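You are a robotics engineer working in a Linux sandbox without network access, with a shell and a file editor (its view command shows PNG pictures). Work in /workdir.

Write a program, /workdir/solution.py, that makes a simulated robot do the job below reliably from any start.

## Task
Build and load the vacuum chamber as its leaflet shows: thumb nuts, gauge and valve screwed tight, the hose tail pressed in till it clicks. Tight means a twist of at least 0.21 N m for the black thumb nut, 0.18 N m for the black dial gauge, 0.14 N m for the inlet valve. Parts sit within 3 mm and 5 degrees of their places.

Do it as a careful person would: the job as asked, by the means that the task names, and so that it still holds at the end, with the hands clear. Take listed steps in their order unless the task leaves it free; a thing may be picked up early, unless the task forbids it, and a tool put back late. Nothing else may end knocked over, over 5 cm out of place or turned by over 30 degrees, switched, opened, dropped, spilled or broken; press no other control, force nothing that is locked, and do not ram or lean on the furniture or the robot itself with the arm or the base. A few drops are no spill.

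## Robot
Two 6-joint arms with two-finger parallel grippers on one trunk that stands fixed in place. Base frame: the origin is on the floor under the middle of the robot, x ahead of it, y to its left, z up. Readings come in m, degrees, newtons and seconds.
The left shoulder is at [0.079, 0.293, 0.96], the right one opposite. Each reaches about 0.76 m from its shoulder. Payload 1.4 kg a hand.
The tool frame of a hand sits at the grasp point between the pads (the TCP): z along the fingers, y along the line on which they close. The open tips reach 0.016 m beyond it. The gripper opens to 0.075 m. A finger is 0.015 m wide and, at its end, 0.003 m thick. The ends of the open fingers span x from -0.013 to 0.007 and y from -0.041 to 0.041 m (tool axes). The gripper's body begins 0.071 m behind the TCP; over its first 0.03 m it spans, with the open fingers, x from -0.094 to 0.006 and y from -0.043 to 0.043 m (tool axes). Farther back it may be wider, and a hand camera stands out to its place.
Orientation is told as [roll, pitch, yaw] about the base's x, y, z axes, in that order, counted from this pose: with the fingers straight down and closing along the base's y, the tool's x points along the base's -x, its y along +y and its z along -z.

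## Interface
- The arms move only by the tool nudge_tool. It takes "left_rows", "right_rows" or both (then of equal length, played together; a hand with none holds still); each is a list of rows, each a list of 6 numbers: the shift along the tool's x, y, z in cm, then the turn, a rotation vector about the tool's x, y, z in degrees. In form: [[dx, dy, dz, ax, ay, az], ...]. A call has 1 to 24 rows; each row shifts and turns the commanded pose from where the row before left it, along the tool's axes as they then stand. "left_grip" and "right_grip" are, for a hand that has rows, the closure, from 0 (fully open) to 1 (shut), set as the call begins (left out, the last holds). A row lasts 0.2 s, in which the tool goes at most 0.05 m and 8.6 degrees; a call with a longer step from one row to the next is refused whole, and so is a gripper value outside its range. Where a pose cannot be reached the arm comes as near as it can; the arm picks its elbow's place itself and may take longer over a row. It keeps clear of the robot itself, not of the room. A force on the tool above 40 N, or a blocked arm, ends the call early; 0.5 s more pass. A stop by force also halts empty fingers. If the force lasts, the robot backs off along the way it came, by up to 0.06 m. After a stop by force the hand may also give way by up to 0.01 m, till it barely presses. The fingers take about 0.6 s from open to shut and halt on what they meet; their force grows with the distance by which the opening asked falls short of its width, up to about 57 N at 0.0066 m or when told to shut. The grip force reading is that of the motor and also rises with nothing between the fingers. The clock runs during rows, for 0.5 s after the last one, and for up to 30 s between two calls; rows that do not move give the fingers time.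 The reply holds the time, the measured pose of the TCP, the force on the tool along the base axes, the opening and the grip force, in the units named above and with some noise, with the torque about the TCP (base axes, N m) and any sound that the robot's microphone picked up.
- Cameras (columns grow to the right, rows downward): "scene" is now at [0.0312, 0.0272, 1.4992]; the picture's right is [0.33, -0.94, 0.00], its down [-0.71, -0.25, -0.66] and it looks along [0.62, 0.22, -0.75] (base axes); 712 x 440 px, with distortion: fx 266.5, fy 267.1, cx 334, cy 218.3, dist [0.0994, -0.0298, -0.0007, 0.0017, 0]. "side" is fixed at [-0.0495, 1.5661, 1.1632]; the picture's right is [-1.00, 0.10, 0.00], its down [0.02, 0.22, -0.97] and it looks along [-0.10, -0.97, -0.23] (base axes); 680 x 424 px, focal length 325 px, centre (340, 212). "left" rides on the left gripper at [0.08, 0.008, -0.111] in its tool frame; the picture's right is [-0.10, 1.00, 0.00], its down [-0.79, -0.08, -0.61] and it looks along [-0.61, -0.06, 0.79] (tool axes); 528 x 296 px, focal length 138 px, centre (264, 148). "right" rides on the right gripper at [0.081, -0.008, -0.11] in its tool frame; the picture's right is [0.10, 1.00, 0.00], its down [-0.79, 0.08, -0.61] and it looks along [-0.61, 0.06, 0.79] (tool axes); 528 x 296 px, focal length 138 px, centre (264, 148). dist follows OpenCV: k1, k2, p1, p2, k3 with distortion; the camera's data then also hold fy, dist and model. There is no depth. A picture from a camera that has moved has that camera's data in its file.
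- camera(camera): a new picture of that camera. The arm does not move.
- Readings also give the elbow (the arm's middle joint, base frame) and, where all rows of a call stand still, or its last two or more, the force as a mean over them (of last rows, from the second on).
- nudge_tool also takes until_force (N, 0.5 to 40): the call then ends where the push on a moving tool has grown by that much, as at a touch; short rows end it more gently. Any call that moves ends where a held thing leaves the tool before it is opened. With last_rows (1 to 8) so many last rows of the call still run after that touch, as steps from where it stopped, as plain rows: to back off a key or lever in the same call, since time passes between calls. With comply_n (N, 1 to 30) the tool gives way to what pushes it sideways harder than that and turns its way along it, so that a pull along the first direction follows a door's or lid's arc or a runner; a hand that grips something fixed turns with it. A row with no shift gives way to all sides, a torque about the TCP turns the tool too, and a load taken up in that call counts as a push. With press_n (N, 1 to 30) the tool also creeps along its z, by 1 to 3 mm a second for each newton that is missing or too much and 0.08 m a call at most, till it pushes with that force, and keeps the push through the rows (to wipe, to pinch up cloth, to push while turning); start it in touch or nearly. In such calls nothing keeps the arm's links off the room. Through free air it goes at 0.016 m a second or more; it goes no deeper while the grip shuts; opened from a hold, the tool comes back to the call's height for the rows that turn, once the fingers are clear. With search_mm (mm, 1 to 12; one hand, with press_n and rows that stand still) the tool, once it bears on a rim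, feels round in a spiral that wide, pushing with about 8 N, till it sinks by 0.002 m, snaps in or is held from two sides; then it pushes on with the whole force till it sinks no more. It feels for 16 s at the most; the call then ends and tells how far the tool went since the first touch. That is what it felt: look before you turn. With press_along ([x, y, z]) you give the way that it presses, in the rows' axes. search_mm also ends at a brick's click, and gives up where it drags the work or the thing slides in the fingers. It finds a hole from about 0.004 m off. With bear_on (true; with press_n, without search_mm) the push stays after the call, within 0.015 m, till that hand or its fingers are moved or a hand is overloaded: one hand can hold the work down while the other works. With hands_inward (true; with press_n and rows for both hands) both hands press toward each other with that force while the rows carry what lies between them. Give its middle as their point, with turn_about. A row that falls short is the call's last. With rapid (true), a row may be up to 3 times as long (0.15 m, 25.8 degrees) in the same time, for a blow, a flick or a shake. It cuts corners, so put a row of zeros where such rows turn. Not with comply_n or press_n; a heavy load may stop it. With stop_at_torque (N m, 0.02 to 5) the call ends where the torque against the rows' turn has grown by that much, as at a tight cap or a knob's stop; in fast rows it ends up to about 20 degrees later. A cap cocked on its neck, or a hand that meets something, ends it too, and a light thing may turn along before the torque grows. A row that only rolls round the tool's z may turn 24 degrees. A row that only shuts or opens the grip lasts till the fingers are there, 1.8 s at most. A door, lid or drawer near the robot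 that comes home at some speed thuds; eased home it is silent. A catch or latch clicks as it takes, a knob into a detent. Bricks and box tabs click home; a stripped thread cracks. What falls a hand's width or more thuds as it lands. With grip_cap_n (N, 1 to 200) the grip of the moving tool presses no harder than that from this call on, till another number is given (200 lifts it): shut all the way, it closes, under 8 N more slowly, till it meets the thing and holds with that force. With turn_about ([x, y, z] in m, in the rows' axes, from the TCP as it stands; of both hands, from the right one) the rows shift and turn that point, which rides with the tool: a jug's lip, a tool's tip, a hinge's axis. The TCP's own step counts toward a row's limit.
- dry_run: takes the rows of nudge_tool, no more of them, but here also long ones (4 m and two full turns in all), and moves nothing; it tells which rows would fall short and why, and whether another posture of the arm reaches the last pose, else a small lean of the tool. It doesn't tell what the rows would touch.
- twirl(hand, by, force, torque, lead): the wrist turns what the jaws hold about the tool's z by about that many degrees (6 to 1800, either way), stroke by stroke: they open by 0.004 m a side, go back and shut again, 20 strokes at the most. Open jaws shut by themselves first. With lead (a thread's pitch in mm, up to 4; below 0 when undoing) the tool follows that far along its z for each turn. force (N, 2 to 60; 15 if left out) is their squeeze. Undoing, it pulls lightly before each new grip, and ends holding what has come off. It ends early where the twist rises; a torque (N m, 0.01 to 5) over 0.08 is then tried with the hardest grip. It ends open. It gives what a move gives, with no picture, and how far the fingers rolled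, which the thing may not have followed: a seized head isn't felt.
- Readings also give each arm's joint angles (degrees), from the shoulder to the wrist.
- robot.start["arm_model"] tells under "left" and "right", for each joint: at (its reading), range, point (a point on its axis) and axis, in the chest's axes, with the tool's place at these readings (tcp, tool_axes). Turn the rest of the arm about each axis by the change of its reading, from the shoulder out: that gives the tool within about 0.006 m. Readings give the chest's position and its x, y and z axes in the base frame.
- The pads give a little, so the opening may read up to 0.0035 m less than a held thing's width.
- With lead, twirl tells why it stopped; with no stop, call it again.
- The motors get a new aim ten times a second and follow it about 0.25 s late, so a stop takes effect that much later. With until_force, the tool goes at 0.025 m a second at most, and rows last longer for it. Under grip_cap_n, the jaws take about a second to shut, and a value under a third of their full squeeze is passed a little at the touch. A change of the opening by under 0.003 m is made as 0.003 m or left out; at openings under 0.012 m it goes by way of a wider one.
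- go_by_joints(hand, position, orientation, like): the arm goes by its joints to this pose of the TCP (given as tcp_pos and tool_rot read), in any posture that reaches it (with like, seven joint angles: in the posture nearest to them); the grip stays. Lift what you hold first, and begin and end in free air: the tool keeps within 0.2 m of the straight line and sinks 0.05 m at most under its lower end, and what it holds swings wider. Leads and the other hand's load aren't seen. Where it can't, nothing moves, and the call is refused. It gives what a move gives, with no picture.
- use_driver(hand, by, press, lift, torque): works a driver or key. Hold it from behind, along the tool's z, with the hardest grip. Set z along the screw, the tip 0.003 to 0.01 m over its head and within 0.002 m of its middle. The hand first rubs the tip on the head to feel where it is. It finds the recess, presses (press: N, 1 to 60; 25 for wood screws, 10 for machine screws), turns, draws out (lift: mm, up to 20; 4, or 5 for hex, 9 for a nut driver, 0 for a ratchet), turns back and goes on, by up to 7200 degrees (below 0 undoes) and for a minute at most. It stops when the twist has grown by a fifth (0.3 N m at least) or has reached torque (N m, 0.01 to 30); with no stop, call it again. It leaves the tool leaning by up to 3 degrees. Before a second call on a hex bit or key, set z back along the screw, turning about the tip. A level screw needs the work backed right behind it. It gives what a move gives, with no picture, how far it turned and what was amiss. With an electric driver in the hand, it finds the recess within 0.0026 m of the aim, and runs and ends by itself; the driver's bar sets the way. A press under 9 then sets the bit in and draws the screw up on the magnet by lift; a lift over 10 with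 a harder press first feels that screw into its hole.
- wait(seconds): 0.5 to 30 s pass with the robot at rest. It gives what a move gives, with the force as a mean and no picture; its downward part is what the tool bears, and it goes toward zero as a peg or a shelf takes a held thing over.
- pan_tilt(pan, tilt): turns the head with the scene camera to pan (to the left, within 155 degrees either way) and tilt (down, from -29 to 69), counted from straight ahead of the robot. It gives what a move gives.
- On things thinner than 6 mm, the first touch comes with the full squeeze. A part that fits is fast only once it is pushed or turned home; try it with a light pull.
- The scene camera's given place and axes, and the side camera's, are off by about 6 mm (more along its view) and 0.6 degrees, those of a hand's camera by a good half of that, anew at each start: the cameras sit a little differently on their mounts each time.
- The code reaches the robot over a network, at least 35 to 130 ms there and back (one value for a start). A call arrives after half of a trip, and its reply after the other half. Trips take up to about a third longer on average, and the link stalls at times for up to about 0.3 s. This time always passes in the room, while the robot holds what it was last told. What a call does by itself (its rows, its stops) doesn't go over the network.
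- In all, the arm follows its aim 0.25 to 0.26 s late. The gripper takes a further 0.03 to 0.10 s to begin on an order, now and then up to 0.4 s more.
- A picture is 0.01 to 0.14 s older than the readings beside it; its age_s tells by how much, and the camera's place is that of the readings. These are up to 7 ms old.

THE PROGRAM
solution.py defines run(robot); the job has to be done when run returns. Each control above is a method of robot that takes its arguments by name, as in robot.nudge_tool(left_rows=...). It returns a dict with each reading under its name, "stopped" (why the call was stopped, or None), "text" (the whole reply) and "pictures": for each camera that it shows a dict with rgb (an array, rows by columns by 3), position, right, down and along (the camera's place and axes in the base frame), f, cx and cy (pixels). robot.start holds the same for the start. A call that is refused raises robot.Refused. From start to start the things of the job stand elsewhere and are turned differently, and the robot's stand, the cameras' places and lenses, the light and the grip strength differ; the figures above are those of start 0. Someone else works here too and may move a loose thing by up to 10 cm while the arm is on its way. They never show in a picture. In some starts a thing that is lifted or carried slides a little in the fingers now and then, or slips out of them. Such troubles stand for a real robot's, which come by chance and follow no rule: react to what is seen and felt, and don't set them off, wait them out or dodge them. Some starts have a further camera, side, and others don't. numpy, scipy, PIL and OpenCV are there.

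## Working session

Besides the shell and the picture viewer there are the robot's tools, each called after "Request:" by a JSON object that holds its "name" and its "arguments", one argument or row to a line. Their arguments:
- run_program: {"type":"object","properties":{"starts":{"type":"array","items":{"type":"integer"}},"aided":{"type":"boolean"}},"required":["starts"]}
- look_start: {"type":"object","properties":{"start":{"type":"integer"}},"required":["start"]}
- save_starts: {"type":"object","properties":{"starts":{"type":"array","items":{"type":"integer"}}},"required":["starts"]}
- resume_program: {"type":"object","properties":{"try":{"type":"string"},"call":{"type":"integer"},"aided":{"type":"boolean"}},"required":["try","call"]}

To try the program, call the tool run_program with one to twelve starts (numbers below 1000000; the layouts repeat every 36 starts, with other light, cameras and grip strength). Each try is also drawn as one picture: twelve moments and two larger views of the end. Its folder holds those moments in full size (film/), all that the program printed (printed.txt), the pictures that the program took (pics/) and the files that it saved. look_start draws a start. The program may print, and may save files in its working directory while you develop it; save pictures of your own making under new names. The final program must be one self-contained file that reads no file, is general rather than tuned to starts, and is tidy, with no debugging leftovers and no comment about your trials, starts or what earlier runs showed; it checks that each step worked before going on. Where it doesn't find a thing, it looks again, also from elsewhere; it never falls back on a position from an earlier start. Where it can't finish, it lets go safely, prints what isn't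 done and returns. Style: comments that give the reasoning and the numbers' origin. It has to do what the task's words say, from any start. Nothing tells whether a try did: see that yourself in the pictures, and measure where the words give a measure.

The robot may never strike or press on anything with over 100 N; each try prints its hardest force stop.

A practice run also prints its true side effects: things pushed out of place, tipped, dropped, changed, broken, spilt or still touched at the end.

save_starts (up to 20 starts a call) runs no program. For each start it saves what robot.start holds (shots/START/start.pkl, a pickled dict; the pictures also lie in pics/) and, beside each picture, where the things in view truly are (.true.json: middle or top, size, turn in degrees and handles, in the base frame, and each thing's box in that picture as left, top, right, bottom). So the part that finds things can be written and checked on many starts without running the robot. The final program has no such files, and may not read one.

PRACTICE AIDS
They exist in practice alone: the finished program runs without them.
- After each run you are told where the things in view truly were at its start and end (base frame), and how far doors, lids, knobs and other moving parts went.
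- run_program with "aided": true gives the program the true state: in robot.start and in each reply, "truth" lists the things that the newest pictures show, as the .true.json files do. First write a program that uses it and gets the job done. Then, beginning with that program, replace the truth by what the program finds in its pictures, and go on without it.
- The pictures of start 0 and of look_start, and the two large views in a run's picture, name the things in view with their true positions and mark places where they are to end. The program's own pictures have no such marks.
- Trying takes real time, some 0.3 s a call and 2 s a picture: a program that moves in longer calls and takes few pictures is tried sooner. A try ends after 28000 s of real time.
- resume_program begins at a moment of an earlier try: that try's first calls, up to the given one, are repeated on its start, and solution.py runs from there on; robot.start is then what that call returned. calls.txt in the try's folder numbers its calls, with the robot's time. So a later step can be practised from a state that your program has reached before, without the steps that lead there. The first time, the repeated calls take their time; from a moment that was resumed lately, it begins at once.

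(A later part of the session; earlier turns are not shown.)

```bash
cd /workdir && cat src/k_handling.py
```

```text
# ---------------------------------------------------------------------------
# Handling: taking a part, bringing it over its place under both hands' cameras, setting it in.
# ---------------------------------------------------------------------------

SQUEEZE = {"ring": 8, "washer": 40, "cradle": 20, "black gasket": 20, "red gasket": 20, "nut": 40,
           "sinker": 35, "gauge": 35, "valve": 35, "tube": 45}  # N; the rest take the full grip
FULL_SQUEEZE = 200
LIFT, HOVER = 26 * MM, 13 * MM
APPROACH = {"base": 40 * MM, "tube": 42 * MM}  # the fingers' way down, where it is longer than LIFT
NO_OFFSET = np.zeros(6)


def nearest_turn(T, like, symmetry):
    """T turned about its own axis, as its symmetry allows, to lie as near as it can to `like`."""
    angle = yaw_of(inverse(T) @ like)
    return T @ flat(yaw=angle - (wrapped(angle, 2 * np.pi / symmetry) if symmetry else 0))


def pushing(*forces):
    return [np.r_[force, 0, 0, 0] for force in forces]


class Seat:
    """Where a part goes: `at` in the target's axes. Heights over that, in mm: `entry`, where it first meets
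    what guides it; `rise`, from where it comes straight down; `drop`, where it is let go. It has `play` to
    each side, and its yaw matters as much as it moves a point at `lever`. It comes from `aside` of a neighbour."""

    def __init__(self, target, at, entry, rise, play, lever=0, drop=0, aside=0 * EX):
        self.target, self.expected, self.at = target, target.T, pose(at=np.array(at) * MM)
        self.entry, self.rise, self.play, self.lever, self.drop = np.array([entry, rise, play, lever, drop]) * MM
        self.aside, self.eyes = aside * MM, []  # the hands whose cameras see it

    @property
    def place(self):
        return self.target.T @ self.at

    def facing(self, T, arm):
        """T turned as near to the held part as the seat allows."""
        return nearest_turn(T, arm.part, arm.held.symmetry if self.lever else 0)


class Handling(Seeking):
    # ----- taking

    def on_table(self, thing, T=None):
        """The end of a plan at which a part lies now, or would lie at T."""
        there = thing if T is None else Thing(thing.kind, T)
        poses = [there.T] if toppled(there.T) else thing.alike(there.T)
        return poses, APPROACH.get(thing.kind, LIFT), SIDE_ROOM, self.standing([thing]) + [there]

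    def find_again(self, thing, arm, doubt=8 * MM, seen=None):
        """Look at a part from nearby; returns its pose as this arm reads it, which was `seen` last time."""
        view, correction = self.look(arm), np.eye(4)
        if thing.on_tray or thing.fitted:  # a small part's own outline tells its distance poorly
            correction, seen = self.anchored(view, self.one("tray" if thing.on_tray else "base")), None
        T = thing.T if seen is None else seen
        fit = self.sight(view, thing, T, doubt, *((0.1, 0.2) if thing.on_tray else (1.2, 5)))
        note("  sight", thing.kind, (fit.T[:3, 3] - thing.T[:3, 3]) * 1000, yaw_of(fit.T @ inverse(thing.T)) / DEG, fit.match, fit.seen)  #dev
        if fit.seen > 0.2:  # else it is hidden from here, and the grip will tell
            # A part that was moved a little still matches by up to 0.5.
            if fit.match < (0.35 if thing.sought or thing.on_tray or thing.fitted else 0.55) * thing.plainness:
                raise Missing(thing)
            self.set_pose(thing, fit.T)
            T = fit.T
        T = inverse(correction) @ T
        return turned(pose(thing.T[:3, :3], T[:3, 3]), yaw_of(T @ inverse(thing.T)) * EZ)

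    def reach_for(self, plan, thing, side_room=SIDE_ROOM):
        """Bring the open fingers round a part; returns its pose in the tool's axes."""
        arm, held_at, tcp = plan.arm, inverse(thing.T) @ plan.poses[0] @ plan.grip.T, np.eye(4)
        way = upright_ways(arm, thing.T @ held_at, APPROACH.get(thing.kind, LIFT))
        self.make_room(arm, way)
        arm.set_opening(plan.grip.span + 2 * side_room)
        self.go(arm, way[-1])
        T = self.find_again(thing, arm, (25 if thing.kind in PAINT else 10) * MM)
        arm.move(arm.hover(tcp, T @ held_at, 10 * MM, aside=3.5 * MM), 0.01)
        T = self.find_again(thing, arm, seen=T)
        goal = T @ held_at
        arm.trim(tcp, goal, 0.8 * MM, 25 * MM * (thing.kind == "blank"))  # its pocket keeps a blank from turning
        if 0 < plan.grip.tip < 1 * MM:  # a thin part on a bare top: the fingertips have to rest on that
            arm.swing_to(tcp[:3, 3], goal[2, 3] + 3 * MM)
            arm.dip(tcp[:3, 3], goal[2, 3] - 5 * MM)
            goal[2, 3] = arm.tool[2, 3] + plan.grip.tip
        else:
            arm.swing_to(tcp[:3, 3], goal[2, 3])
        note("  at grasp", (arm.tool[:3, 3] - goal[:3, 3]) * 1000, turn_vector(arm.tool @ inverse(goal)) / DEG)  #dev
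        if norm(arm.tool[:3, 3] - goal[:3, 3]) > 6 * MM:
            raise Failed(f"the fingers do not get round the {thing.kind}")
        return inverse(arm.tool) @ goal @ inverse(plan.grip.T)

    def close_on(self, arm, thing, grip):
        arm.grip(0, grip_cap_n=SQUEEZE.get(thing.kind, FULL_SQUEEZE))
        note("  opening", arm.opening * 1000, arm.reading("finger_force"))  #dev
        # The pads give by up to 3.5 mm; a curved wall reads 2 mm thicker than it is.
        if not max(grip.width - 4 * MM, 1 * MM) < arm.opening < grip.width + 4 * MM:
            raise Failed(f"the fingers closed to {arm.opening / MM:.1f} mm on the {thing.kind}")

    def take(self, plan, thing):
        arm, grip, in_hand = plan.arm, plan.grip, self.reach_for(plan, thing)
        self.close_on(arm, thing, grip)
        if thing.on_tray:  # a strained hand would jam the part in its pocket
            arm.rest()
        in_hand[1, 3] -= apply(in_hand, grip.T[:3, 3])[1]  # the closing fingers centre the part between them
        arm.held, arm.in_hand, arm.as_taken, arm.grasp = thing, in_hand, in_hand, grip
        thing.taken_from = thing.T, thing.on_tray
        thing.on_tray = thing.fitted = thing.sought = False
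        arm.rise(LIFT)
        self.check_hold(arm, [self.look(arm)], 0.03)

    def check_hold(self, arm, views, margin, correction=np.eye(4)):
        """See how the part sits in the fingers; a change has to match better by `margin`.

        Between the pads a part can only slide, and swing about the line of grip.
        """
        thing, tool = arm.held, correction @ arm.tool
        if not arm.holds:
            raise Failed(f"the {thing.kind} has left the fingers")
        line, scale = tool[:3, 1], np.repeat([MM, DEG], 3)
        level = unit(np.cross(line, EZ))
        pads = pose(np.column_stack([level, line, np.cross(level, line)]), apply(tool, 10 * MM * EZ))
        own = inverse(tool @ arm.as_taken) @ pads
        to_part = np.kron(np.eye(2), own[:3, :3])
        to_part[:3, 3:] = np.cross(own[:3, 3], own[:3, :3].T).T
        spread = np.diag([2, 1.5, 2, 3, 5, 3] if arm.grasp.rough else [2, 0.5, 2, 0.5, 1.5, 0.7])
        sight = unit(apply(inverse(pads), views[0].T[:3, 3]) * [1, 0, 1])
        if len(views) == 1 and thing.kind in ("washer", "ring", "nut"):  # a small outline tells little of its distance
            spread[:3, :3] -= 1.7 * np.outer(sight, sight)
        steps = np.vstack([spread[::2, ::2]] + [(*far * sight[::2], 0) for far in (3, 6) if len(views) > 1])
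        spread = to_part * scale @ spread

        def best(slips, prior=None):
            starts = [pads @ nudged(scale * [x, 0, z, 0, swing, 0]) @ inverse(pads) @ tool @ arm.in_hand
                      for x, z, swing in slips]
            return max((self.fit(views, thing, spread @ spread.T, start if prior is None else prior,
                                 (3, 2, 1.5, 1.5), start) for start in starts), key=lambda fit: fit.odds)

        fit = best([(0, 0, 0), *steps, *-steps], tool @ arm.as_taken)
        if fit.match < 0.45:
            far = best(itertools.product([0], (0, -5, -10), (-24, -16, -8, 0, 8, 16, 24)))
            if far.match > fit.match + 0.12:
                fit, arm.as_taken = far, inverse(tool) @ far.T
                note("    SLID")  #dev
        kept = self.fit(views, thing, [0.01] * 6, tool @ arm.in_hand, (1.5,))
        change = inverse(pads) @ fit.T @ inverse(tool @ arm.in_hand) @ pads  #dev
        note("    held", change[:3, 3] * 1000, turn_vector(change) / DEG, fit.match, kept.match, fit.seen, arm.opening * 1000)  #dev
        if max(fit.match, kept.match) < 0.2 * thing.plainness and fit.seen > 0.4:
            raise Failed(f"the {thing.kind} is not seen in the fingers")
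        margin = 0.3 if thing.kind in ("washer", "tube") else margin  # what lies behind easily passes for their edges
        if fit.match > max(kept.match + margin, 0.3 * thing.plainness):
            arm.in_hand = inverse(tool) @ fit.T

    # ----- lining up

    def in_seat(self, thing, seat):
        """The end of a plan at which a part is let go in its seat."""
        poses = thing.alike(lifted(seat.place, seat.drop), any_turn=not seat.lever)
        return poses, seat.rise - seat.drop, SEAT_ROOM, self.standing([thing])

    def carry(self, arm, seat):
        """Bring the held part over its seat, turned as suits the way it now sits in the fingers."""
        thing, actual = arm.held, copy.copy(arm.grasp)
        actual.T, actual.cost = inverse(arm.in_hand), -20
        plan = best_plan([arm], thing, [self.in_seat(thing, seat)], [actual, arm.grasp])
        if not plan.arm:
            raise Failed(f"the {thing.kind} can't be set in with this grip")
        mouth = lifted(plan.poses[0], seat.entry - seat.drop)
        way = upright_ways(arm, mouth @ plan.grip.T, seat.rise - seat.entry)
        tops = arm.chain.solve(np.array([shifted(arm.chain.tool(way[-1]), k * seat.aside) for k in (0, 1, 2)]))
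        roomy = arm.room(tops) > DEG
        roomy[roomy] = Space(arm, self.standing()).clearance(tops[roomy], arm.opening) > 4 * MM
        self.make_room(arm, way)
        self.go(arm, tops[max(np.flatnonzero(roomy), default=0)], 0.02)
        foot = apply(mouth, thing.corners[::max(len(thing.corners) // 12, 1)] * [1, 1, 0.3])
        other, camera = self.other(arm), arm.chain.tool(way[0]) @ arm.mount
        by_feel = seat.target.kind == "rod"
        seat.eyes = [arm, other] if not by_feel and self.watch(other, foot, camera, way) else [arm]
        self.come_over(arm, seat, self.sight_seat(arm, seat, [arm]))
        checkpoint(self, "over " + thing.kind)  #dev

    def come_over(self, arm, seat, goal):
        """Go to hover over a pose of the held part, by stages: a part that lands on something presses only lightly."""
        start, end = arm.tool, shifted(arm.hover(arm.in_hand, goal, HOVER), seat.aside)
        heights = [start[2, 3] - 40 * MM] * bool(seat.aside.any() and start[2, 3] - end[2, 3] > 50 * MM)
        for height in heights + [end[2, 3]]:
            arm.move(shifted(end, (start - end)[:3, 3] * (height - end[2, 3]) / max(start[2, 3] - end[2, 3], MM)), 0.006)
            if arm.tool[2, 3] > height + 12 * MM:
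                raise Failed(f"the {arm.held.kind} meets something on its way down")

    def sight_seat(self, arm, seat, eyes):
        """See how the held part and its seat lie; returns the seat's mouth as the arm reads it."""
        snapshot(self, seat, eyes)  #dev
        views, target, base = [self.look(hand) for hand in eyes], seat.target, self.one("base")
        correction = [self.anchored(view, base) for view in views][0]
        if target is not base:
            others = self.hiding(target, *[t for t in (base, self.one("lid")) if target.kind in ("rod", "port")])
            spread = np.array([1, 1, 0.5, 0.3, 0.3, 1]) * len(views) / 2
            fit = Fit(views, target.solids, seat.expected, spread, others, (2.5, 2, 1.5, 1.5))
            note("    target", (fit.T[:3, 3] - seat.expected[:3, 3]) * 1000, fit.match, fit.seen)  #dev
            target.T = fit.T if fit.match > 0.3 and fit.seen > 0.6 else target.T
        # Against the steel lid a single picture is faint: it has to speak clearly for a change.
        self.check_hold(arm, views, 0.15 if len(views) == 1 else 0, correction)
        return seat.facing(inverse(correction) @ lifted(seat.place, seat.entry), arm)

    def line_up(self, arm, seat, offset=NO_OFFSET, within=0.3 * MM):
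        """Bring the held part to a few millimetres over its seat's mouth, shifted and turned by `offset`."""
        point = arm.in_hand[:3, 3]
        for _ in range(7):
            mouth = self.sight_seat(arm, seat, seat.eyes)
            goal = shifted(turned(mouth, offset[3:]), offset[:3])
            miss, above = arm.landing_miss(arm.in_hand, goal), arm.part[2, 3] - goal[2, 3]
            askew = tilt_of(inverse(goal) @ arm.landing(arm.in_hand, goal))
            note("    miss", miss[:2] * 1000, miss[2] / DEG, "askew", askew / DEG, "above", above * 1000)  #dev
            wide = min(norm(miss[:2]), norm(miss[:2] + seat.aside[:2])) > 6 * MM
            if wide or abs(miss[2]) > 3 * DEG or askew > 2.5 * DEG or not 0.5 * MM < above < 2 * HOVER:
                self.come_over(arm, seat, goal)
            elif above < 8 * MM and norm(miss * [1, 1, seat.lever]) < 3 * MM:
                arm.trim(arm.in_hand, goal, max(within, seat.play / 3), seat.lever)
                return mouth
            # The wrist lifts the part as it steps outward, and lowers it as it steps inward.
            if arm.landing_miss(arm.in_hand, goal)[:2] @ unit(goal[:2, 3] - arm.chain.root[:2]) > 2 * MM:
                arm.swing_to(point, goal[2, 3] + 5 * MM)
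            arm.trim(arm.in_hand, goal, 0.8 * MM, seat.lever)
            arm.swing_to(point, goal[2, 3] + 5 * MM)
        raise Failed(f"the {arm.held.kind} does not come to rest over its seat")

    # ----- setting in and letting go

    def peck_in(self, arm, seat, pecks=9):
        """Sink the part into the mouth, and return that. While it lands on the rim, try where the hole most likely is.

        The hole is sought among guesses (x, y, z, yaw). The cameras place it to about 0.5 mm, now and then to 1.2;
        a single camera is less sure along its line of sight, and there the rim's height tells how far off it was.
        """
        depth, scale, count = min(7 * MM, seat.entry - seat.drop), np.array([1, 1, seat.lever]), 900
        sight = unit(arm.part[:3, 3] - (arm.tool @ arm.mount)[:3, 3]) * (2.0 if len(seat.eyes) == 1 else 0.5)
        guesses = (self.random.normal(size=(count, 4)) * self.random.choice([0.5, 0.5, 1.2], (count, 1))
                   + np.outer(self.random.normal(size=count), np.r_[sight, 0])) * MM / arm.held.plainness
        holes, rims, offset = guesses[:, [0, 1, 3]] * [1, 1, 0.6 * (seat.lever > 0)], [], NO_OFFSET
        odds, near = np.ones(count), np.exp(-cdist(holes, holes, "sqeuclidean") / (2 * seat.play ** 2))
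        for _ in range(pecks):
            mouth = self.line_up(arm, seat, offset)
            point, at = arm.in_hand[:3, 3], -arm.landing_miss(arm.in_hand, mouth) * scale
            rim = np.median(rims) if rims else 0.3 * MM
            for beyond in (5 * MM, depth + 2 * MM, depth + 6 * MM):
                arm.dip(point, mouth[2, 3] - beyond)
                under = mouth[2, 3] - arm.part[2, 3]
                if under > 0.65 * depth or -(0.8 if rims else 2) * MM < under - rim < 1 * MM:
                    break
            note("    under", under * 1000, "at", at * 1000, (arm.part - mouth)[:2, 3] * 1000)  #dev
            if under > 0.65 * depth:
                return mouth
            rims.append(under)
            odds *= 1 - 0.8 * np.exp(-(norm(holes - at) / seat.play) ** 4)
            # The wrist and the pads give by about 0.3 mm under a peck.
            level = np.exp(-0.5 * ((np.median(rims[:3]) - 0.3 * MM + guesses[:, 2]) / (0.6 * MM)) ** 2) + 0.01
            x, y, yaw = holes[np.argmax(near @ (odds * level))] / np.maximum(scale, 1e-6)
            offset = np.array([x, y, 0, 0, 0, yaw])
            arm.swing_to(point, mouth[2, 3] - min(under, 0) + 4.5 * MM)
        return None

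    def hook_on(self, arm, seat, back):
        """Thread a washer or a nut on its rod, from `back` mm short of it, and return the seat's mouth.

        Tipped, it lets the edge of the rod's end reach into its hole even if it is 2 mm off. Drawing the hole's
        wall against the rod then centres it, and there it is levelled.
        """
        space, point = Space(arm, self.standing()), arm.in_hand[:3, 3]

        def ease(tip):  # drawn away from the robot, it slides more readily
            q = arm.chain.solve(turned(lifted(arm.part, -HOVER), tip) @ inverse(arm.in_hand))
            return min(arm.room(q) / DEG, 8) - 2 * np.nan_to_num(space.crowding(q, arm.opening)) - 5 * tip @ arm.tool[:3, 1]

        tip = max((way * 17 * DEG * unit(arm.tool[:3, 1] * [1, 1, 0]) for way in (1, -1)), key=ease)
        ahead = unit(np.cross(EZ, tip))  # the side that is raised
        arm.move(shifted(turned(arm.part, tip), -back * MM * ahead) @ inverse(arm.in_hand), 0.015)
        mouth = self.line_up(arm, seat, np.r_[-back * MM * ahead, tip], 0.7 * MM)
        arm.dip(point, mouth[2, 3] - 4 * MM)
        if arm.part[2, 3] > mouth[2, 3] + 1.5 * MM:
            arm.dip(point, mouth[2, 3] - 5 * MM)
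        def tell(label):  #dev
            d = (arm.part - mouth)[:3, 3] * 1000  #dev
            note("    hook", label, np.array([d @ ahead, d @ unit(tip), d[2]]), "tip", tip @ arm.tool[:3, 1] / DEG, arm.reading("contact_force"))  #dev
        tell("touch")  #dev
        touch, force = arm.part[:3, 3], -2 * EZ
        if abs(touch[2] - mouth[2, 3]) > 3.3 * MM:  # whatever it rests on, that is not the rod's end
            return None
        for pull in (2.5, 4, 6):
            last, force = force, pull * ahead - 2 * EZ
            arm.move(shifted(arm.tool, 3 * MM * ahead - MM * EZ), 0.001, push=pushing(last, force), at=point)
            tell(f"swept{pull}")  #dev
            gone = arm.part[:3, 3] - touch
            if gone @ ahead > 11 * MM:
                return None
            if gone[2] < -2.5 * MM:
                break
        level = pose(mouth[:3, :3], arm.part[:3, 3] - 3 * MM * EZ)
        arm.move(level @ inverse(arm.in_hand), 0.012, push=pushing(force, 2.5 * (ahead - EZ), -2 * EZ), at=point)
        tell("level")  #dev
        level = arm.part[:3, 3]
        if touch[2] - level[2] < 3.5 * MM:
            return None
        arm.move(shifted(arm.tool, -3 * MM * ahead), push=pushing(-2 * EZ, -2 * ahead), at=point)
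        tell("tug")  #dev
        return mouth if (level - arm.part[:3, 3]) @ ahead < 7 * MM else None  # beside the rod it comes away

    def lower(self, arm, seat, mouth):
        """Go on down from the mouth, harder while the part sticks; tells whether it got there."""
        goal, point = lifted(mouth, seat.drop - seat.entry), arm.in_hand[:3, 3]
        for force in (1 if seat.drop else 2, 3, 5):
            arm.move(goal @ inverse(arm.in_hand), 0.003, push=pushing(0 * EZ, -force * EZ), at=point)
            short = arm.part[:3, 3] - goal[:3, 3]
            note("    down", short * 1000, turn_vector(arm.part @ inverse(goal)) / DEG)  #dev
            if short[2] < 2.5 * MM:
                break
        return short[2] < 2.5 * MM and norm(short[:2]) < seat.play + 4.5 * MM

    def set_in(self, arm, seat):
        if seat.drop >= seat.entry:  # the fingers can't follow it in, but it has play enough to fall into place
            mouth = self.line_up(arm, seat)
            return arm.swing_to(arm.in_hand[:3, 3], mouth[2, 3])
        over = arm.tool
        for back in (4, 7.5, 1, 5.5, None) if seat.target.kind == "rod" else [None]:
            mouth = self.hook_on(arm, seat, back) if back else self.peck_in(arm, seat)
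            if mouth is not None and self.lower(arm, seat, mouth):
                return None
            arm.rise(over[2, 3] - arm.tool[2, 3])
            arm.move(over)
        raise Failed(f"the {arm.held.kind} does not go into its seat")

    def let_go(self, arm, T, rise, side_room):
        thing, width = arm.held, arm.grasp.width
        arm.rest()
        arm.grip(width + 2 * side_room)
        thing.T, arm.held = T, None
        arm.rise(rise)

    def sits(self, thing, views):
        """Whether a part that was built in is seen in its place."""
        for view in views:
            with contextlib.suppress(Missing):
                self.anchored(view, self.one("base"))
        starts = [shifted(thing.T, 2 * MM * way) for way in (0 * EZ, EZ, EX, -EX, EY, -EY)]
        fit = max((self.fit(views, thing, (1, 1, 1.5, 1.5, 1.5, 3), reaches=(3, 2, 1.5, 1.5), start=start)
                   for start in starts), key=lambda fit: fit.match)
        note("  SITS", thing.kind, (fit.T - thing.T)[:3, 3] * 1000, turn_vector(fit.T @ inverse(thing.T)) / DEG, fit.match, fit.seen)  #dev
        return fit.match > 0.45 * thing.plainness and norm((fit.T - thing.T)[:3, 3]) < 4.5 * MM
```

```bash
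cd /workdir && cat src/j_grips.py; cat dev/n.sh; cat dev/pk.py | head -40
```

```text
# ---------------------------------------------------------------------------
# Grips. The fingers close level on an upright part; the hand may lean about that line,
# which lengthens its reach. About 20 degrees suits the slant of the fingertips best.
# ---------------------------------------------------------------------------

PAD = np.array([(x, 0, z) for z in np.arange(-15, 16.1, 0.5) for x in np.arange(-9, 6.1, 0.5)
                if x > -6 - 1.1 * (16 - z)]) * MM
LEANS = np.array([0, 6, 12, 18, 24, 30, 36, 42, 47, 52]) * DEG
BOTH_WAYS = (0, 180)

# kind: [(where on the part, directions of closing, width there, height of the fingertips and of the
#         top of the faces they grip, how much worse this grip is than the best)], in mm and degrees
PINCHES = {
    "base": [(45 * np.array([np.cos(a * DEG), np.sin(a * DEG)]), (a, a + 180), 2.6, 14.5, 25.6, 0)
             for a in range(0, 360, 10)],
    "black gasket": [((54.2, 0), BOTH_WAYS, 11.3, tip, 4, cost) for tip, cost in ((-1.5, 0), (0.9, 3))],
    "red gasket": [((53.3, 0), BOTH_WAYS, 13, 2, 10, 0)],
    "tube": [((51.4, 0), BOTH_WAYS, 5.2, 88, 110, 0)],
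    "cradle": [((x, 0), (90,), 30, 10, 20, (x / 20) ** 2) for x in (-31, -20, 0, 20, 31)] + [
        ((x, 0), (0,), 2.4, 15.5, 20, 5) for x in (-36.3, 36.3)],
    "blank": [((0, 0), (0,), 20, 58, 80, 0), ((0, 0), (0,), 20, 66, 80, 1)],
    "sinker": [((0, 0), (90,), 30, 3, 12, 0)] + [((0, 0), range(0, 180, 15), 13, 14, 24, 1)],
    "lid": [(at, range(30, 360, 60), 26, 8, 16, 0) for at in PORTS.values()],
    "washer": [((0, 0), (0,), 22, -3.5, 2, 0), ((0, 0), (0,), 22, 0.9, 2.9, 8)],
    "nut": [((0, 0), (0,), 30, 3, 15, 0)],
    "ring": [((0, 0), (0,), 20, -1.5, 3, 0), ((0, 0), (0,), 20, 0.9, 3.9, 8)],
    "valve": [((0, 0), range(0, 360, 20), 19, 31.5, 43.7, 0)],
    "gauge": [((0, 0), (90, 270), 22, 40, 62, 0)],
    "tail": [((0, 0), (0,), 8, 13.5, 30, 0)],
}
# Further pinches for a part that has toppled: (middle, line of closing, width)
GIRTHS = {"blank": [((0, 0, z), EX, 20) for z in (12, 40)], "gauge": [((0, 0, 42), EX, 52)],
          "cradle": [((x, 0, 10), EZ, 20) for x in (12, 32)],
          "sinker": [((22, y, 6), EZ, 12) for y in (-9, 9)] + [((28, 0, 6), EY, 30), ((0, 0, 23), EX, 13)],
          "nut": [((0, 0, 7.7), EZ, 15.4)], "valve": [((0, 0, 16.3), EZ, 54.7)], "tail": [((0, 0, 11), EZ, 44)]}
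SIDE_ROOM, SEAT_ROOM = 8 * MM, 4 * MM  # between each open finger and the part: to take it, and to let it go
STEEPEST_PINCH = 0.65  # sine of its line's slope; any steeper, one finger is under the part


class Grip:
    """The tool's pose T in a part's axes, with the pads' touching part centred on `at`."""

    def __init__(self, at, across, lean, width, tip, top, cost=0.0):
        R = hand_axes(across - np.pi / 2, lean)
        pad = PAD @ R.T
        height = tip * MM - pad[:, 2].min()
        touching = pad[pad[:, 2] + height < top * MM].mean(0)
        self.T = pose(R, np.r_[np.array(at) * MM - touching[:2], height])
        self.lean, self.width, self.tip = lean, width * MM, tip * MM
        self.span = self.width  # what the fingers have to pass on their way down
        self.cost, self.rough = cost + abs(lean - 20 * DEG) / (30 * DEG), False


def grips_for(kind):
    return [Grip(at, across * DEG, lean, *rest) for at, directions, *rest in PINCHES[kind]
            for across in directions for lean in LEANS]


def toppled_grips(thing, T):
    """Grips on a part that lies at T, along those of its pinches that are not too steep.

    Taken with the hand leaned far back, it comes upright as the hand leans forward.
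    """
    pinches = [(np.r_[at, (tip + top) / 2], turn(across * DEG * EZ)[:, 0], width, cost)
               for at, directions, width, tip, top, cost in PINCHES[thing.kind] for across in directions if across < 180]
    grips, seen = [], set()
    for U, (at, line, width, cost), way in itertools.product(
            thing.alike(T), pinches + [(*girth, 2) for girth in GIRTHS.get(thing.kind, [])], (1, -1)):
        line, side = way * U[:3, :3] @ line, unit(np.cross(EZ, way * U[:3, :3] @ line))
        frame = pose(np.column_stack([line, side, np.cross(line, side)]), apply(U, np.array(at) * MM))
        if abs(line[2]) < (STEEPEST_PINCH if thing.symmetry else 0.1) and frame.round(3).tobytes() not in seen:
            seen.add(frame.round(3).tobytes())
            for lean, depth in itertools.product([*-LEANS[1:8], *LEANS], (3, 7)):
                grip = Grip((0, 0), 0, lean, width, -depth, depth, cost + 2 / depth + 3 * abs(line[2]))
                grip.T, grip.rough = inverse(T) @ frame @ grip.T, True
                grip.span += round(2 * abs(line[2])) * 14 * MM
                grips.append(grip)
    return grips


def upright_ways(arm, poses, rise):
    """Joint angles (..., 5, 6) along the straight way up from tool poses."""
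    poses = np.repeat(poses[..., None, :, :], 5, -3)
    poses[..., 2, 3] += rise * np.array([0, 0.2, 0.45, 0.7, 1])
    return arm.chain.solve(poses)


def way_costs(space, poses, rise, opening):
    """How poor each tool pose is, with the way up from it: inf if it is unreachable or in something."""
    q = upright_ways(space.arm, poses, rise)
    room = space.arm.room(q).min(-1)
    costs = np.full(room.shape, np.inf)
    able = np.argwhere((room > 1.5 * DEG) & (np.abs(poses[..., 2, 1]) < STEEPEST_PINCH))
    for first in range(0, len(able), 100):
        some = tuple(able[first:first + 100].T)
        # Leaned farther than it ever has to for reach, the hand is hard to steer.
        lean = np.arctan2(-poses[some][:, 2, 0], -poses[some][:, 2, 2])
        crowding = space.crowding(q[some], opening).max(-1) + (np.maximum(lean - LEANS[-1], 0) / (8 * DEG)) ** 2
        # The wrist's sideways joint is best near its middle: there its small steps move the tip level.
        sideways = (q[some][:, 0, 4] - 90 * DEG) / (35 * DEG)
        stretched = np.maximum(52 * DEG - q[some][:, 0, 2], 0) / (14 * DEG)  # a nearly straight elbow creeps
        costs[some] = np.where(crowding < 12, crowding + 8 * DEG / room[some] + sideways ** 2 + stretched ** 2, np.inf)
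    return costs


def overhangs(things):
    """The room under the fitted lid: a hand can't come down into it."""
    rim = SHAPES["lid"][0][0].corners / MM
    return [Thing("overhang", t.T, [Prism(rim, (-130, 0))]) for t in things if t.kind == "lid" and t.fitted]


class Plan:
    """Which arm takes a part with which grip, and the part's pose at each end."""

    def __init__(self, cost, arm=None, grip=None, poses=None):
        self.cost, self.arm, self.grip, self.poses = cost, arm, grip, poses


def best_plan(arms, thing, ends, grips=None):
    """`ends` are (the poses that the part may have there, rise, room beside the fingers, things around)."""
    first, best = ends[0][0][0], Plan(np.inf)
    grips = grips or (toppled_grips(thing, first) if toppled(first) else grips_for(thing.kind))
    for arm, span in itertools.product(arms, {grip.span for grip in grips}):
        some = [grip for grip in grips if grip.span == span]
        costs, chosen = np.array([grip.cost for grip in some]), []
        for poses, rise, side_room, things in ends:
            live, tools = costs < best.cost, np.array(poses) @ np.array([grip.T for grip in some])[:, None]
            each = np.full(tools.shape[:2], np.inf)
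            each[live] = way_costs(Space(arm, things + overhangs(things)), tools[live], rise, span + 2 * side_room)
            costs, chosen = costs + each.min(1), chosen + [np.array(poses)[each.argmin(1)]]
        if costs.min() < best.cost:
            best = Plan(costs.min(), arm, some[costs.argmin()], [poses[costs.argmin()] for poses in chosen])
    return best
awk -v a=$2 -v b=$3 '$1>=a && $1<=b' runs/$1/notes.txt | grep -vE "${4:-kept|sank|CHECKP}" | sed -E 's/ +/ /g; s/\[ /[/g; s/ \]/]/g' | cut -c1-140
"""pecks per part: python dev/pk.py RUN..."""
import re,sys,collections
R=collections.defaultdict(list)
for run in sys.argv[1:]:
    n=0
    for l in open(f'/workdir/runs/{run}/notes.txt'):
        n+=bool(re.search(r' under |hook touch',l))
        m=re.search(r'CHECKPOINT done (.*) wall',l)
        if m: R[m[1]].append(n); n=0
for k,v in R.items(): print(k,v)
```

```bash
cd /workdir && python dev/pk.py 039_start{4,13,14,16,18,19,20}; echo; python dev/pk.py $(ls runs | grep 038); cat src/d_arm.py
```

```text
black gasket [0, 0, 0, 0, 0, 0, 0]
cradle [1, 17, 1, 1, 2, 2]
blank [1, 1, 4, 1, 1, 1, 1, 1, 1, 1, 1, 1, 1, 1, 2, 1, 1, 1]
sinker [1, 1, 1, 1, 1, 1]
tube [19, 1, 1, 1, 1]
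red gasket [9, 1, 1, 1, 1]
lid [1, 1, 2, 1, 15]
washer [1, 1, 1, 1, 1]
nut [1, 1, 1, 1, 1]
ring [0, 0, 0, 0, 0, 0, 0, 0, 0]
valve [4, 1, 1, 1]
gauge [1, 1, 1]
tail [1, 1, 1]

black gasket [0, 0, 0, 0, 0, 0, 0, 0]
cradle [2, 1, 1, 2, 9, 1, 1]
blank [1, 1, 1, 2, 1, 8, 1, 1, 1, 4, 1, 5, 1, 1, 1, 1, 1, 1, 1]
sinker [2, 1, 1, 1, 1]
tube [1, 5, 1, 1, 1]
red gasket [1, 1, 2, 1, 1]
lid [5, 7, 22, 2, 1]
washer [1, 1, 1, 1, 1]
nut [1, 1, 1, 1, 1]
ring [0, 0, 0, 0, 0, 0, 0, 0, 0]
valve [1, 1, 1, 2]
gauge [1, 1, 1, 1]
tail [2, 2, 1, 1]


# ---------------------------------------------------------------------------
# One arm: its true pose, and moves that allow for its soft, sticky joints.
# A joint is a spring with dry friction: it trails its aim by a fixed angle while
# it slides and stands still inside that band. So the rows are worked out in joint
# space, with the aim led by that angle, and end with the aim in the band's middle.
# ---------------------------------------------------------------------------

# These figures are fitted to aims and readings of moves through free air.
TRAIL = np.array([0.59, 0.66, 0.48, 1.04, 1.02, 0.77]) * DEG  # aim minus reading, sliding without load
TRAIL_GROWTH = np.array([0, 0.124, 0.109, 0.24, 0, 0]) * DEG  # per N m of load
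SAG = np.array([0, 0.031, 0.042, 0.1, 0, 0]) * DEG  # per N m of the arm's own weight
DRAG = np.array([0.2, 0.2, 0.2, 1.0, 1.0, 1.0])  # viscous lag, in rows
STIFFNESS = np.array([80.0, 80, 80, 10, 10, 10])  # N m / rad
FLEX = np.array([0, 0, 0, 0.35, 0.6, 0.6]) * DEG  # bend past the encoder, per N m
WEIGHTS = {"tube": 2.07, "lid": 2.9, "sinker": 1.35, "gauge": 0.85, "valve": 1.1, "red gasket": 0.35}  # N
FULL_OPENING = 75 * MM
ROW_SHIFT, ROW_TURN, CALL_ROWS = 0.049, 8.4 * DEG, 24  # just inside the limits of nudge_tool
ROW_UNITS = np.repeat([0.01, DEG], 3)


class Link:
    """The robot's calls, keeping the newest readings and the sounds heard."""

    def __init__(self, robot):
        self.robot, self.readings, self.sounds = robot, dict(robot.start), ""

    def call(self, name, **arguments):
        try:
            reply = getattr(self.robot, name)(**arguments)
        except self.robot.Refused as refusal:
            raise Failed(f"{name} was refused: {refusal}") from None
        self.readings.update(reply)
        self.sounds += str(reply.get("heard") or "")
        return reply

    def heard(self, *words):
        """Whether there was such a sound since this was last asked."""
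        sounds, self.sounds = self.sounds, ""
        return any(word in sounds for word in words)


class Arm:
    def __init__(self, link, side):
        self.link, self.side, self.chain, self.as_read = link, side, Chain(side), Chain(side)
        self.offsets = np.zeros(6)  # true minus read joint angles; see Calibration
        self.aim, self.astray = self.read(), True  # the joint angles aimed at; whether that is only a guess
        self.mount = inverse(self.chain.tool(self.aim)) @ View(link.readings["pictures"][side]).T
        self.left_over = np.eye(4)  # from the pose that the rows add up to, to that of the aim
        self.trail, self.slides = TRAIL.copy(), np.zeros(6)  # as this arm has it; from how many slides that is known
        self.kick = np.full((6, 2), 0.3 * DEG)  # how far past its band a pulse just frees a joint, each way
        self.closure, self.held, self.grasp = 0.0, None, None
        self.corrections = {}  # by kind of anchor: the last one that its camera needed
        self.in_hand = self.as_taken = np.eye(4)  # the held part in the tool's axes: now, and when gripped

    def reading(self, name):
        return np.array(self.link.readings[f"{self.side}_{name}"])

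    def read_tool(self):
        axes = Rotation.from_euler("xyz", self.reading("tool_rot"), degrees=True).as_matrix() @ FINGERS_DOWN
        return pose(axes, self.reading("tcp_pos"))

    def read(self):
        """The angles are read to 0.1 degrees and the TCP to 0.1 mm; together they give about 0.03."""
        q = self.reading("joint angles")[JOINTS] * DEG
        T, J, told = self.as_read.tool(q), self.as_read.jacobian(q), self.read_tool()
        miss = np.r_[np.zeros(6), 4 * (told - T)[:3, 3], turn_vector(told @ inverse(T))]
        return q + np.linalg.lstsq(np.vstack([np.eye(6), 4 * J[:3], J[3:]]), miss, rcond=None)[0]

    def error(self, q):
        return self.offsets + FLEX * self.chain.loads(q)

    @property
    def q(self):
        read = self.read()
        return read + self.error(read)

    @property
    def tool(self):
        return self.chain.tool(self.q)

    @property
    def opening(self):
        return float(self.reading("opening"))

    @property
    def part(self):
        return self.tool @ self.in_hand

    @property
    def holds(self):
        return self.held is not None and self.opening > max(1 * MM, self.grasp.width - 5 * MM)

    @property
    def at_ease(self):
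        return np.abs(self.aim - self.neutral(self.read())).max() < 0.8 * DEG

    def room(self, q):
        """The least angle between true joint angles and the ends of their ranges; -1 if unreachable."""
        read = q - self.offsets
        room = np.minimum(read - LOWEST, HIGHEST - read)
        room[..., 2] -= 20 * DEG  # the elbow is straight at 14 degrees, and of no use near there
        return np.nan_to_num(room.min(-1), nan=-1.0)

    def send(self, aims, **options):
        """Play joint aims as rows, split where a step is too long."""
        aims = np.clip(np.vstack([self.aim, aims]), LOWEST + 0.2 * DEG, HIGHEST - 0.2 * DEG)
        aims[0], aims[:, 2] = self.aim, np.maximum(aims[:, 2], 17 * DEG)
        while True:
            poses = self.chain.tool(aims)
            steps = inverse(poses[:-1]) @ poses[1:]
            counts = np.maximum(norm(steps[:, :3, 3]) / ROW_SHIFT, norm(turn_vector(steps)) / ROW_TURN)
            counts = np.ceil(counts / (3 if options.get("rapid") else 1))
            if counts.max() <= 1:
                break
            aims = np.vstack([aims[0]] + [np.linspace(a, b, max(int(n), 1) + 1)[1:]
                                          for a, b, n in zip(aims, aims[1:], counts)])
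        rows = [self.row(step) for step in steps]
        for first in range(0, len(rows), CALL_ROWS):
            reply = self.link.call("nudge_tool", **{f"{self.side}_rows": rows[first:first + CALL_ROWS],
                                                    f"{self.side}_grip": self.closure}, **options)
            if reply["stopped"] or "out of reach" in reply["text"]:
                self.aim, self.astray = self.read(), True
                raise Failed(f"the {self.side} arm was stopped: {reply['stopped'] or 'out of reach'}")
        self.aim = aims[-1]

    def row(self, step):
        """The robot takes a row to two decimals; what that leaves over goes into the next one that moves."""
        if np.allclose(step, np.eye(4)):
            return [0.0] * 6
        step = self.left_over @ step
        row = np.round(np.r_[step[:3, 3], turn_vector(step)] / ROW_UNITS, 2)
        self.left_over = inverse(nudged(row * ROW_UNITS)) @ step
        return row.tolist()

    def realign(self):
        """After a stop the robot aims at where the arm then stood, which is not read. An absolute move sets it anew."""
        if self.astray:
            self.aim, self.astray = self.read(), False
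            self.left_over = inverse(self.read_tool()) @ self.as_read.tool(self.aim)
            self.link.call("go_by_joints", hand=self.side, position=self.reading("tcp_pos").tolist(),
                           orientation=self.reading("tool_rot").tolist(), like=self.reading("joint angles").tolist())

    def band(self, read):
        """Middle and half width of the band of aims in which each joint stands still at these readings."""
        own, load = self.chain.loads(read), np.zeros(6)
        if self.held:
            middle = apply(self.in_hand, self.held.corners.mean(0))
            load = -self.chain.jacobian(read, middle)[2] * WEIGHTS.get(self.held.kind, 0)
        return read - SAG * own - load / STIFFNESS, self.trail + TRAIL_GROWTH * np.abs(own + load)

    def neutral(self, read):
        return self.band(read)[0]

    def follow(self, path, push=None, at=(0, 0, 0), hold=2, wait=False, learn=True, **options):
        """Run along true joint angles, one a row.

        `push` is a wrench (tool on work, at a point of the tool) to build up on the way and keep,
        or several, spread evenly over the rows. With `wait`, the fingers get to their opening first.
        """
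        start = self.read()
        path = np.vstack([start, path - self.error(np.asarray(path))])
        still = np.abs(path - start).max(0) < 0.1 * DEG
        path[:, still] = start[still]
        steps = np.diff(path, axis=0)
        speed = np.vstack([0 * start, (steps[:-1] + steps[1:]) / 2, 0 * start])
        way = np.zeros_like(path)
        for k in range(len(steps)):
            moving = np.clip(steps[k] / (0.03 * DEG), -1, 1)
            way[k + 1] = np.where(np.abs(moving) < 1, np.clip(way[k] + moving, -1, 1), moving)
        way[0] = way[1]
        middles, widths = np.swapaxes([self.band(q) for q in path], 0, 1)
        aims = middles + widths * way + DRAG * speed
        aims = np.vstack([aims] + [aims[-1]] * hold)
        if push is not None:
            knots = np.array(push if np.ndim(push) == 2 else (np.zeros(6), push))
            rows = np.linspace(0, len(knots) - 1, len(aims))
            wrenches = np.column_stack([np.interp(rows, range(len(knots)), part) for part in knots.T])
            reads = [*path, *[path[-1]] * hold]
            aims = aims + [w @ self.chain.jacobian(q, at) / STIFFNESS for q, w in zip(reads, wrenches)]
        else:
            aims = np.vstack([aims, middles[-1]])
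        if wait:  # a first row that stands still lasts that long; the robot takes it only from an arm at ease
            aims = np.vstack([[self.aim] if self.at_ease else [self.neutral(start)] * 3, aims])
        self.send(aims, **options)
        if push is not None or self.astray or not learn:
            return
        end = self.read()
        slid = (np.sum(steps[-4:] * way[-1], 0) > 0.2 * DEG) & (np.abs(end - start) > 0.15 * DEG)
        slid &= np.abs(way[-1]) == 1
        # The mean of how far each joint fell short; more than half a degree is a touch, not friction.
        self.slides += slid
        self.trail += slid * way[-1] * np.clip(path[-1] - end, -0.5 * DEG, 0.5 * DEG) / (self.slides + 1.3)

    def timed(self, path, pace):
        """Rows along a joint path with a soft start and stop; `pace` is metres per row."""
        poses = self.chain.tool(path)
        steps = inverse(poses[:-1]) @ poses[1:]
        length = np.r_[0, np.cumsum(np.maximum(norm(steps[:, :3, 3]), 0.3 * norm(turn_vector(steps))) + 1e-9)]
        count = int(length[-1] / pace) + 2
        speed = np.minimum(np.minimum(np.arange(count) + 1, count - np.arange(count)), 3.0)
        at = np.cumsum(speed) / speed.sum() * length[-1]
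        return np.column_stack([np.interp(at, length, joint) for joint in path.T])

    def line(self, goal, start=None, count=12):
        """Joint angles along the straight way of the tool to a pose."""
        start = self.tool if start is None else start
        share = np.linspace(0, 1, count)[:, None]
        poses = np.tile(np.eye(4), (count, 1, 1))
        poses[:, :3, 3] = start[:3, 3] + share * (goal[:3, 3] - start[:3, 3])
        poses[:, :3, :3] = start[:3, :3] @ Rotation.from_rotvec(share * turn_vector(inverse(start) @ goal)).as_matrix()
        return self.chain.solve(poses)

    def move(self, goal, pace=0.008, **options):
        path = self.line(goal)
        if np.isnan(path).any() or self.room(path[-1]) < -0.5 * DEG:
            raise Failed(f"out of the {self.side} arm's reach")
        self.follow(self.timed(path, pace), **options)

    def rise(self, by):
        """Straight up, as far as the arm reaches. Far out the shoulder sticks hardest, so the height is checked."""
        goal = shifted(self.tool, by * EZ)
        for extra in (0, 2 * MM, 6 * MM):
            path = self.line(shifted(goal, extra * EZ))
            path = path[np.cumprod(self.room(path) > min(0, self.room(path[0]) - DEG)) > 0]
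            if len(path) > 1 and goal[2, 3] - self.tool[2, 3] > min(5 * MM, by / 3):
                self.follow(self.timed(path, max(0.008, by / 12)))

    def rest(self, rows=1):
        """Put the aim in the middle of the bands where the arm stands: it then presses on nothing."""
        self.send([self.neutral(self.read())] * rows)

    def bear(self, read, point, force):
        """Aim past the posture `read`, so that a point of the tool presses with this force."""
        aim = self.neutral(read) + force @ self.chain.jacobian(read, point)[:3] / STIFFNESS
        self.send(np.vstack([np.linspace(self.aim, aim, 5)[1:], aim, aim]))

    def set_opening(self, opening):
        """The fingers go there as the next move begins."""
        self.closure = float(np.clip(1 - opening / FULL_OPENING, 0, 1))

    def grip(self, opening, **options):
        self.set_opening(opening)
        self.send([self.aim] * 2, **options)

    def swung(self, q, point, height):
        """Joint angles with a point of the tool brought to a height by the shoulder alone."""
        q = q.copy()
        for _ in range(3):
            q[1] += (height - apply(self.chain.tool(q), point)[2]) / self.chain.jacobian(q, point)[2, 1]
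        return q

    def dip(self, point, height):
        """Send a point of the tool toward a height by the shoulder alone: the other joints stay stuck, so the way
        is known. It presses with about 0.4 N for each millimetre it is kept from."""
        self.follow(self.timed(np.linspace(self.q, self.swung(self.q, point, height), 5), 0.005), learn=False)

    def swing_to(self, point, height):
        """The same through free air, till it is there. A short way takes a little more, to free the joint."""
        way = np.sign(height - apply(self.tool, point)[2])
        for extra in np.array([0, 0.7, 2, 4.5]) * MM:
            left = (height - apply(self.tool, point)[2]) * way
            if left < (1.1 if way < 0 else 2) * MM:
                return
            self.dip(point, height + way * extra)
            note("      sank", left * way * 1000, (apply(self.tool, point)[2] - height) * 1000, self.trail[1] / DEG)  #dev

    def landing(self, frame, goal):
        """Where a dip to the height of `goal` would bring a frame of the tool."""
        return self.chain.tool(self.swung(self.q, frame[:3, 3], goal[2, 3])) @ frame

    def landing_miss(self, frame, goal):
        """Shift (x, y) and yaw from there to the goal."""
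        landed = self.landing(frame, goal)
        return np.r_[goal[:2, 3] - landed[:2, 3], turn_vector(goal @ inverse(landed))[2]]

    def jog(self, frame, miss, lever, least):
        """One small step of a frame of the tool by `miss`; yaw counts as much as it moves a point at `lever`.

        The big joints jump by millimetres when they break free. The wrist's joints, given
        one-row pulses, step by about 0.45 of what the pulse has over their breakaway.
        """
        before, size = self.read(), 3 if lever else 2
        J = self.chain.jacobian(self.q, frame[:3, 3])[[0, 1, 5]] * [[1], [1], [lever]]
        joints = max(([3, 4, 5][:size], [3, 0, 5][:size], [2, 4, 5][:size]),
                     key=lambda some: abs(np.linalg.det(J[:size, some])) * (4 if some[:2] == [3, 4] else 1))
        want, pulse, (middle, width) = np.zeros(6), np.zeros(6), self.band(before)
        want[joints] = np.linalg.solve(J[:size, joints], (miss * [1, 1, lever])[:size])
        joints = [j for j in joints if norm(J[:, j] * want[j]) > least]
        for j in joints:
            pulse[j] = np.sign(want[j]) * (width[j] + self.kick[j, int(want[j] > 0)] + 2.0 * min(abs(want[j]), DEG))
        self.send([middle + pulse, middle + np.clip(want, -0.5 * DEG, 0.5 * DEG)])
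        moved = self.read() - before
        for j in joints:
            short = min(abs(want[j]), DEG) - moved[j] * np.sign(want[j])
            stuck = abs(moved[j]) < 0.06 * DEG
            self.kick[j, int(want[j] > 0)] += np.clip(0.8 * short + 0.1 * DEG * stuck, -0.4 * DEG, 0.4 * DEG)
        self.kick = np.clip(self.kick, -0.7 * width[:, None], 1.5 * width[:, None])

    def trim(self, frame, goal, within, lever=0.0, tries=6):
        """Bring the landing miss under `within`, and keep clear of the goal's height meanwhile."""
        for _ in range(tries):
            if norm(self.landing_miss(frame, goal) * [1, 1, lever]) < within:
                return
            if (self.tool @ frame - goal)[2, 3] < 2.5 * MM:  # the wrist lowers the tool as it steps inward
                self.swing_to(frame[:3, 3], goal[2, 3] + 5 * MM)
            self.jog(frame, self.landing_miss(frame, goal), lever, within / 2)

    def hover(self, frame, goal, height, aside=1.0):
        """The tool's pose from which sinking by `height` brings a frame of the tool to `goal`.

        That way is slanted; it is cut short where it would begin more than `aside` off the upright.
        """
        q = self.chain.solve(goal @ inverse(frame))
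        if self.room(q) < -0.5 * DEG:
            raise Failed(f"out of the {self.side} arm's reach")
        way = self.chain.jacobian(q, frame[:3, 3])[:3, 1]
        height = min(height, aside * abs(way[2]) / (norm(way[:2]) + 1e-6))
        return self.chain.tool(self.swung(q, frame[:3, 3], goal[2, 3] + height))

    def look(self):
        view = View(self.link.call("camera", camera=self.side)["pictures"][self.side])
        view.arm, view.read, view.opening = self, self.read(), self.opening
        self.locate(view)
        for hull in hand_hulls(view.opening):
            view.cover(apply(inverse(self.mount), hull))
        return view

    def locate(self, view):
        view.tool = self.chain.tool(view.read + self.error(view.read))
        view.T = view.tool @ self.mount


# The finger in the tool's axes (mm), measured with both hands' cameras: at each z the
# x of its back edge and its thickness. Its front face is at x = 6, its pad is flat.
FINGER = np.array([(14.5, -9.8, 1.9), (8, -15.8, 3.1), (0, -21.6, 4.6), (-10, -28.1, 6.2),
                   (-25, -37.2, 12.4), (-45, -50.9, 20.8), (-71, -94, 24)])
FINGER_FRONT, FINGER_END = 6.0, 15.4
PAD_THICKNESS = 0.9  # the fingers look that much farther out than the opening reads
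DARK = (-1, 0, 0)


def finger_outline(opening):
    wires, pad = [], opening / MM / 2 + PAD_THICKNESS
    for side in (1, -1):
        if pad > 10:
            wires.append(Wire([(x, side * pad, z) for z, x, _ in FINGER[:6]], (0, side, 0), DARK))
        wires.append(Wire([(FINGER_FRONT, side * (pad + t), z) for z, _, t in FINGER[:6]], (0, -side, 0), DARK))
        wires.append(Wire([(FINGER_FRONT, side * (pad + y), FINGER_END) for y in (0.3, 1.5)], -EZ, DARK))
    return wires


def hand_hulls(opening):
    """Convex pieces of the hand that stand in its own camera's picture."""
    pad = opening / MM / 2 + PAD_THICKNESS
    hulls = [list(itertools.product((-94, 8), (-46, 46), (-71, -100))),
             list(itertools.product((-80, 20), (-36, 36), (-85, -135)))]
    for side, first in itertools.product((1, -1), range(len(FINGER) - 1)):
        hulls.append([(x, side * (pad + y), z + (z > 10)) for z, back, thick in FINGER[first:first + 2]
                      for x, y in ((back, 0), (FINGER_FRONT, 0), (FINGER_FRONT, thick))])
    return [np.array(hull, float) * MM for hull in hulls]


def hand_solids(opening, sign):
    """The hand as it hides things from other cameras, in the tool's axes."""
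    sideways, pad = pose(turn(-90 * DEG * EX)), opening / MM / 2 + PAD_THICKNESS
    solids = [box((-95, 9), (-45, 45), (-100, -70)), Round(33, (-220, -100), at=(-44, 0)),
              box((68, 106), (8 * sign - 22, 8 * sign + 22), (-138, -100)), box((0, 70), (-10, 18), (-128, -112))]
    for (z0, back0, _), (z1, back1, thick) in ((FINGER[0], FINGER[3]), (FINGER[3], FINGER[5]), (FINGER[5], FINGER[6])):
        corners = [(back0 - 1, -z0 - 1.5), (FINGER_FRONT + 1, -z0 - 1.5), (FINGER_FRONT + 1, -z1), (back1 - 1, -z1)]
        solids += [Prism(corners, y, frame=sideways) for y in ((pad, pad + thick), (-pad - thick, -pad))]
    return solids
```

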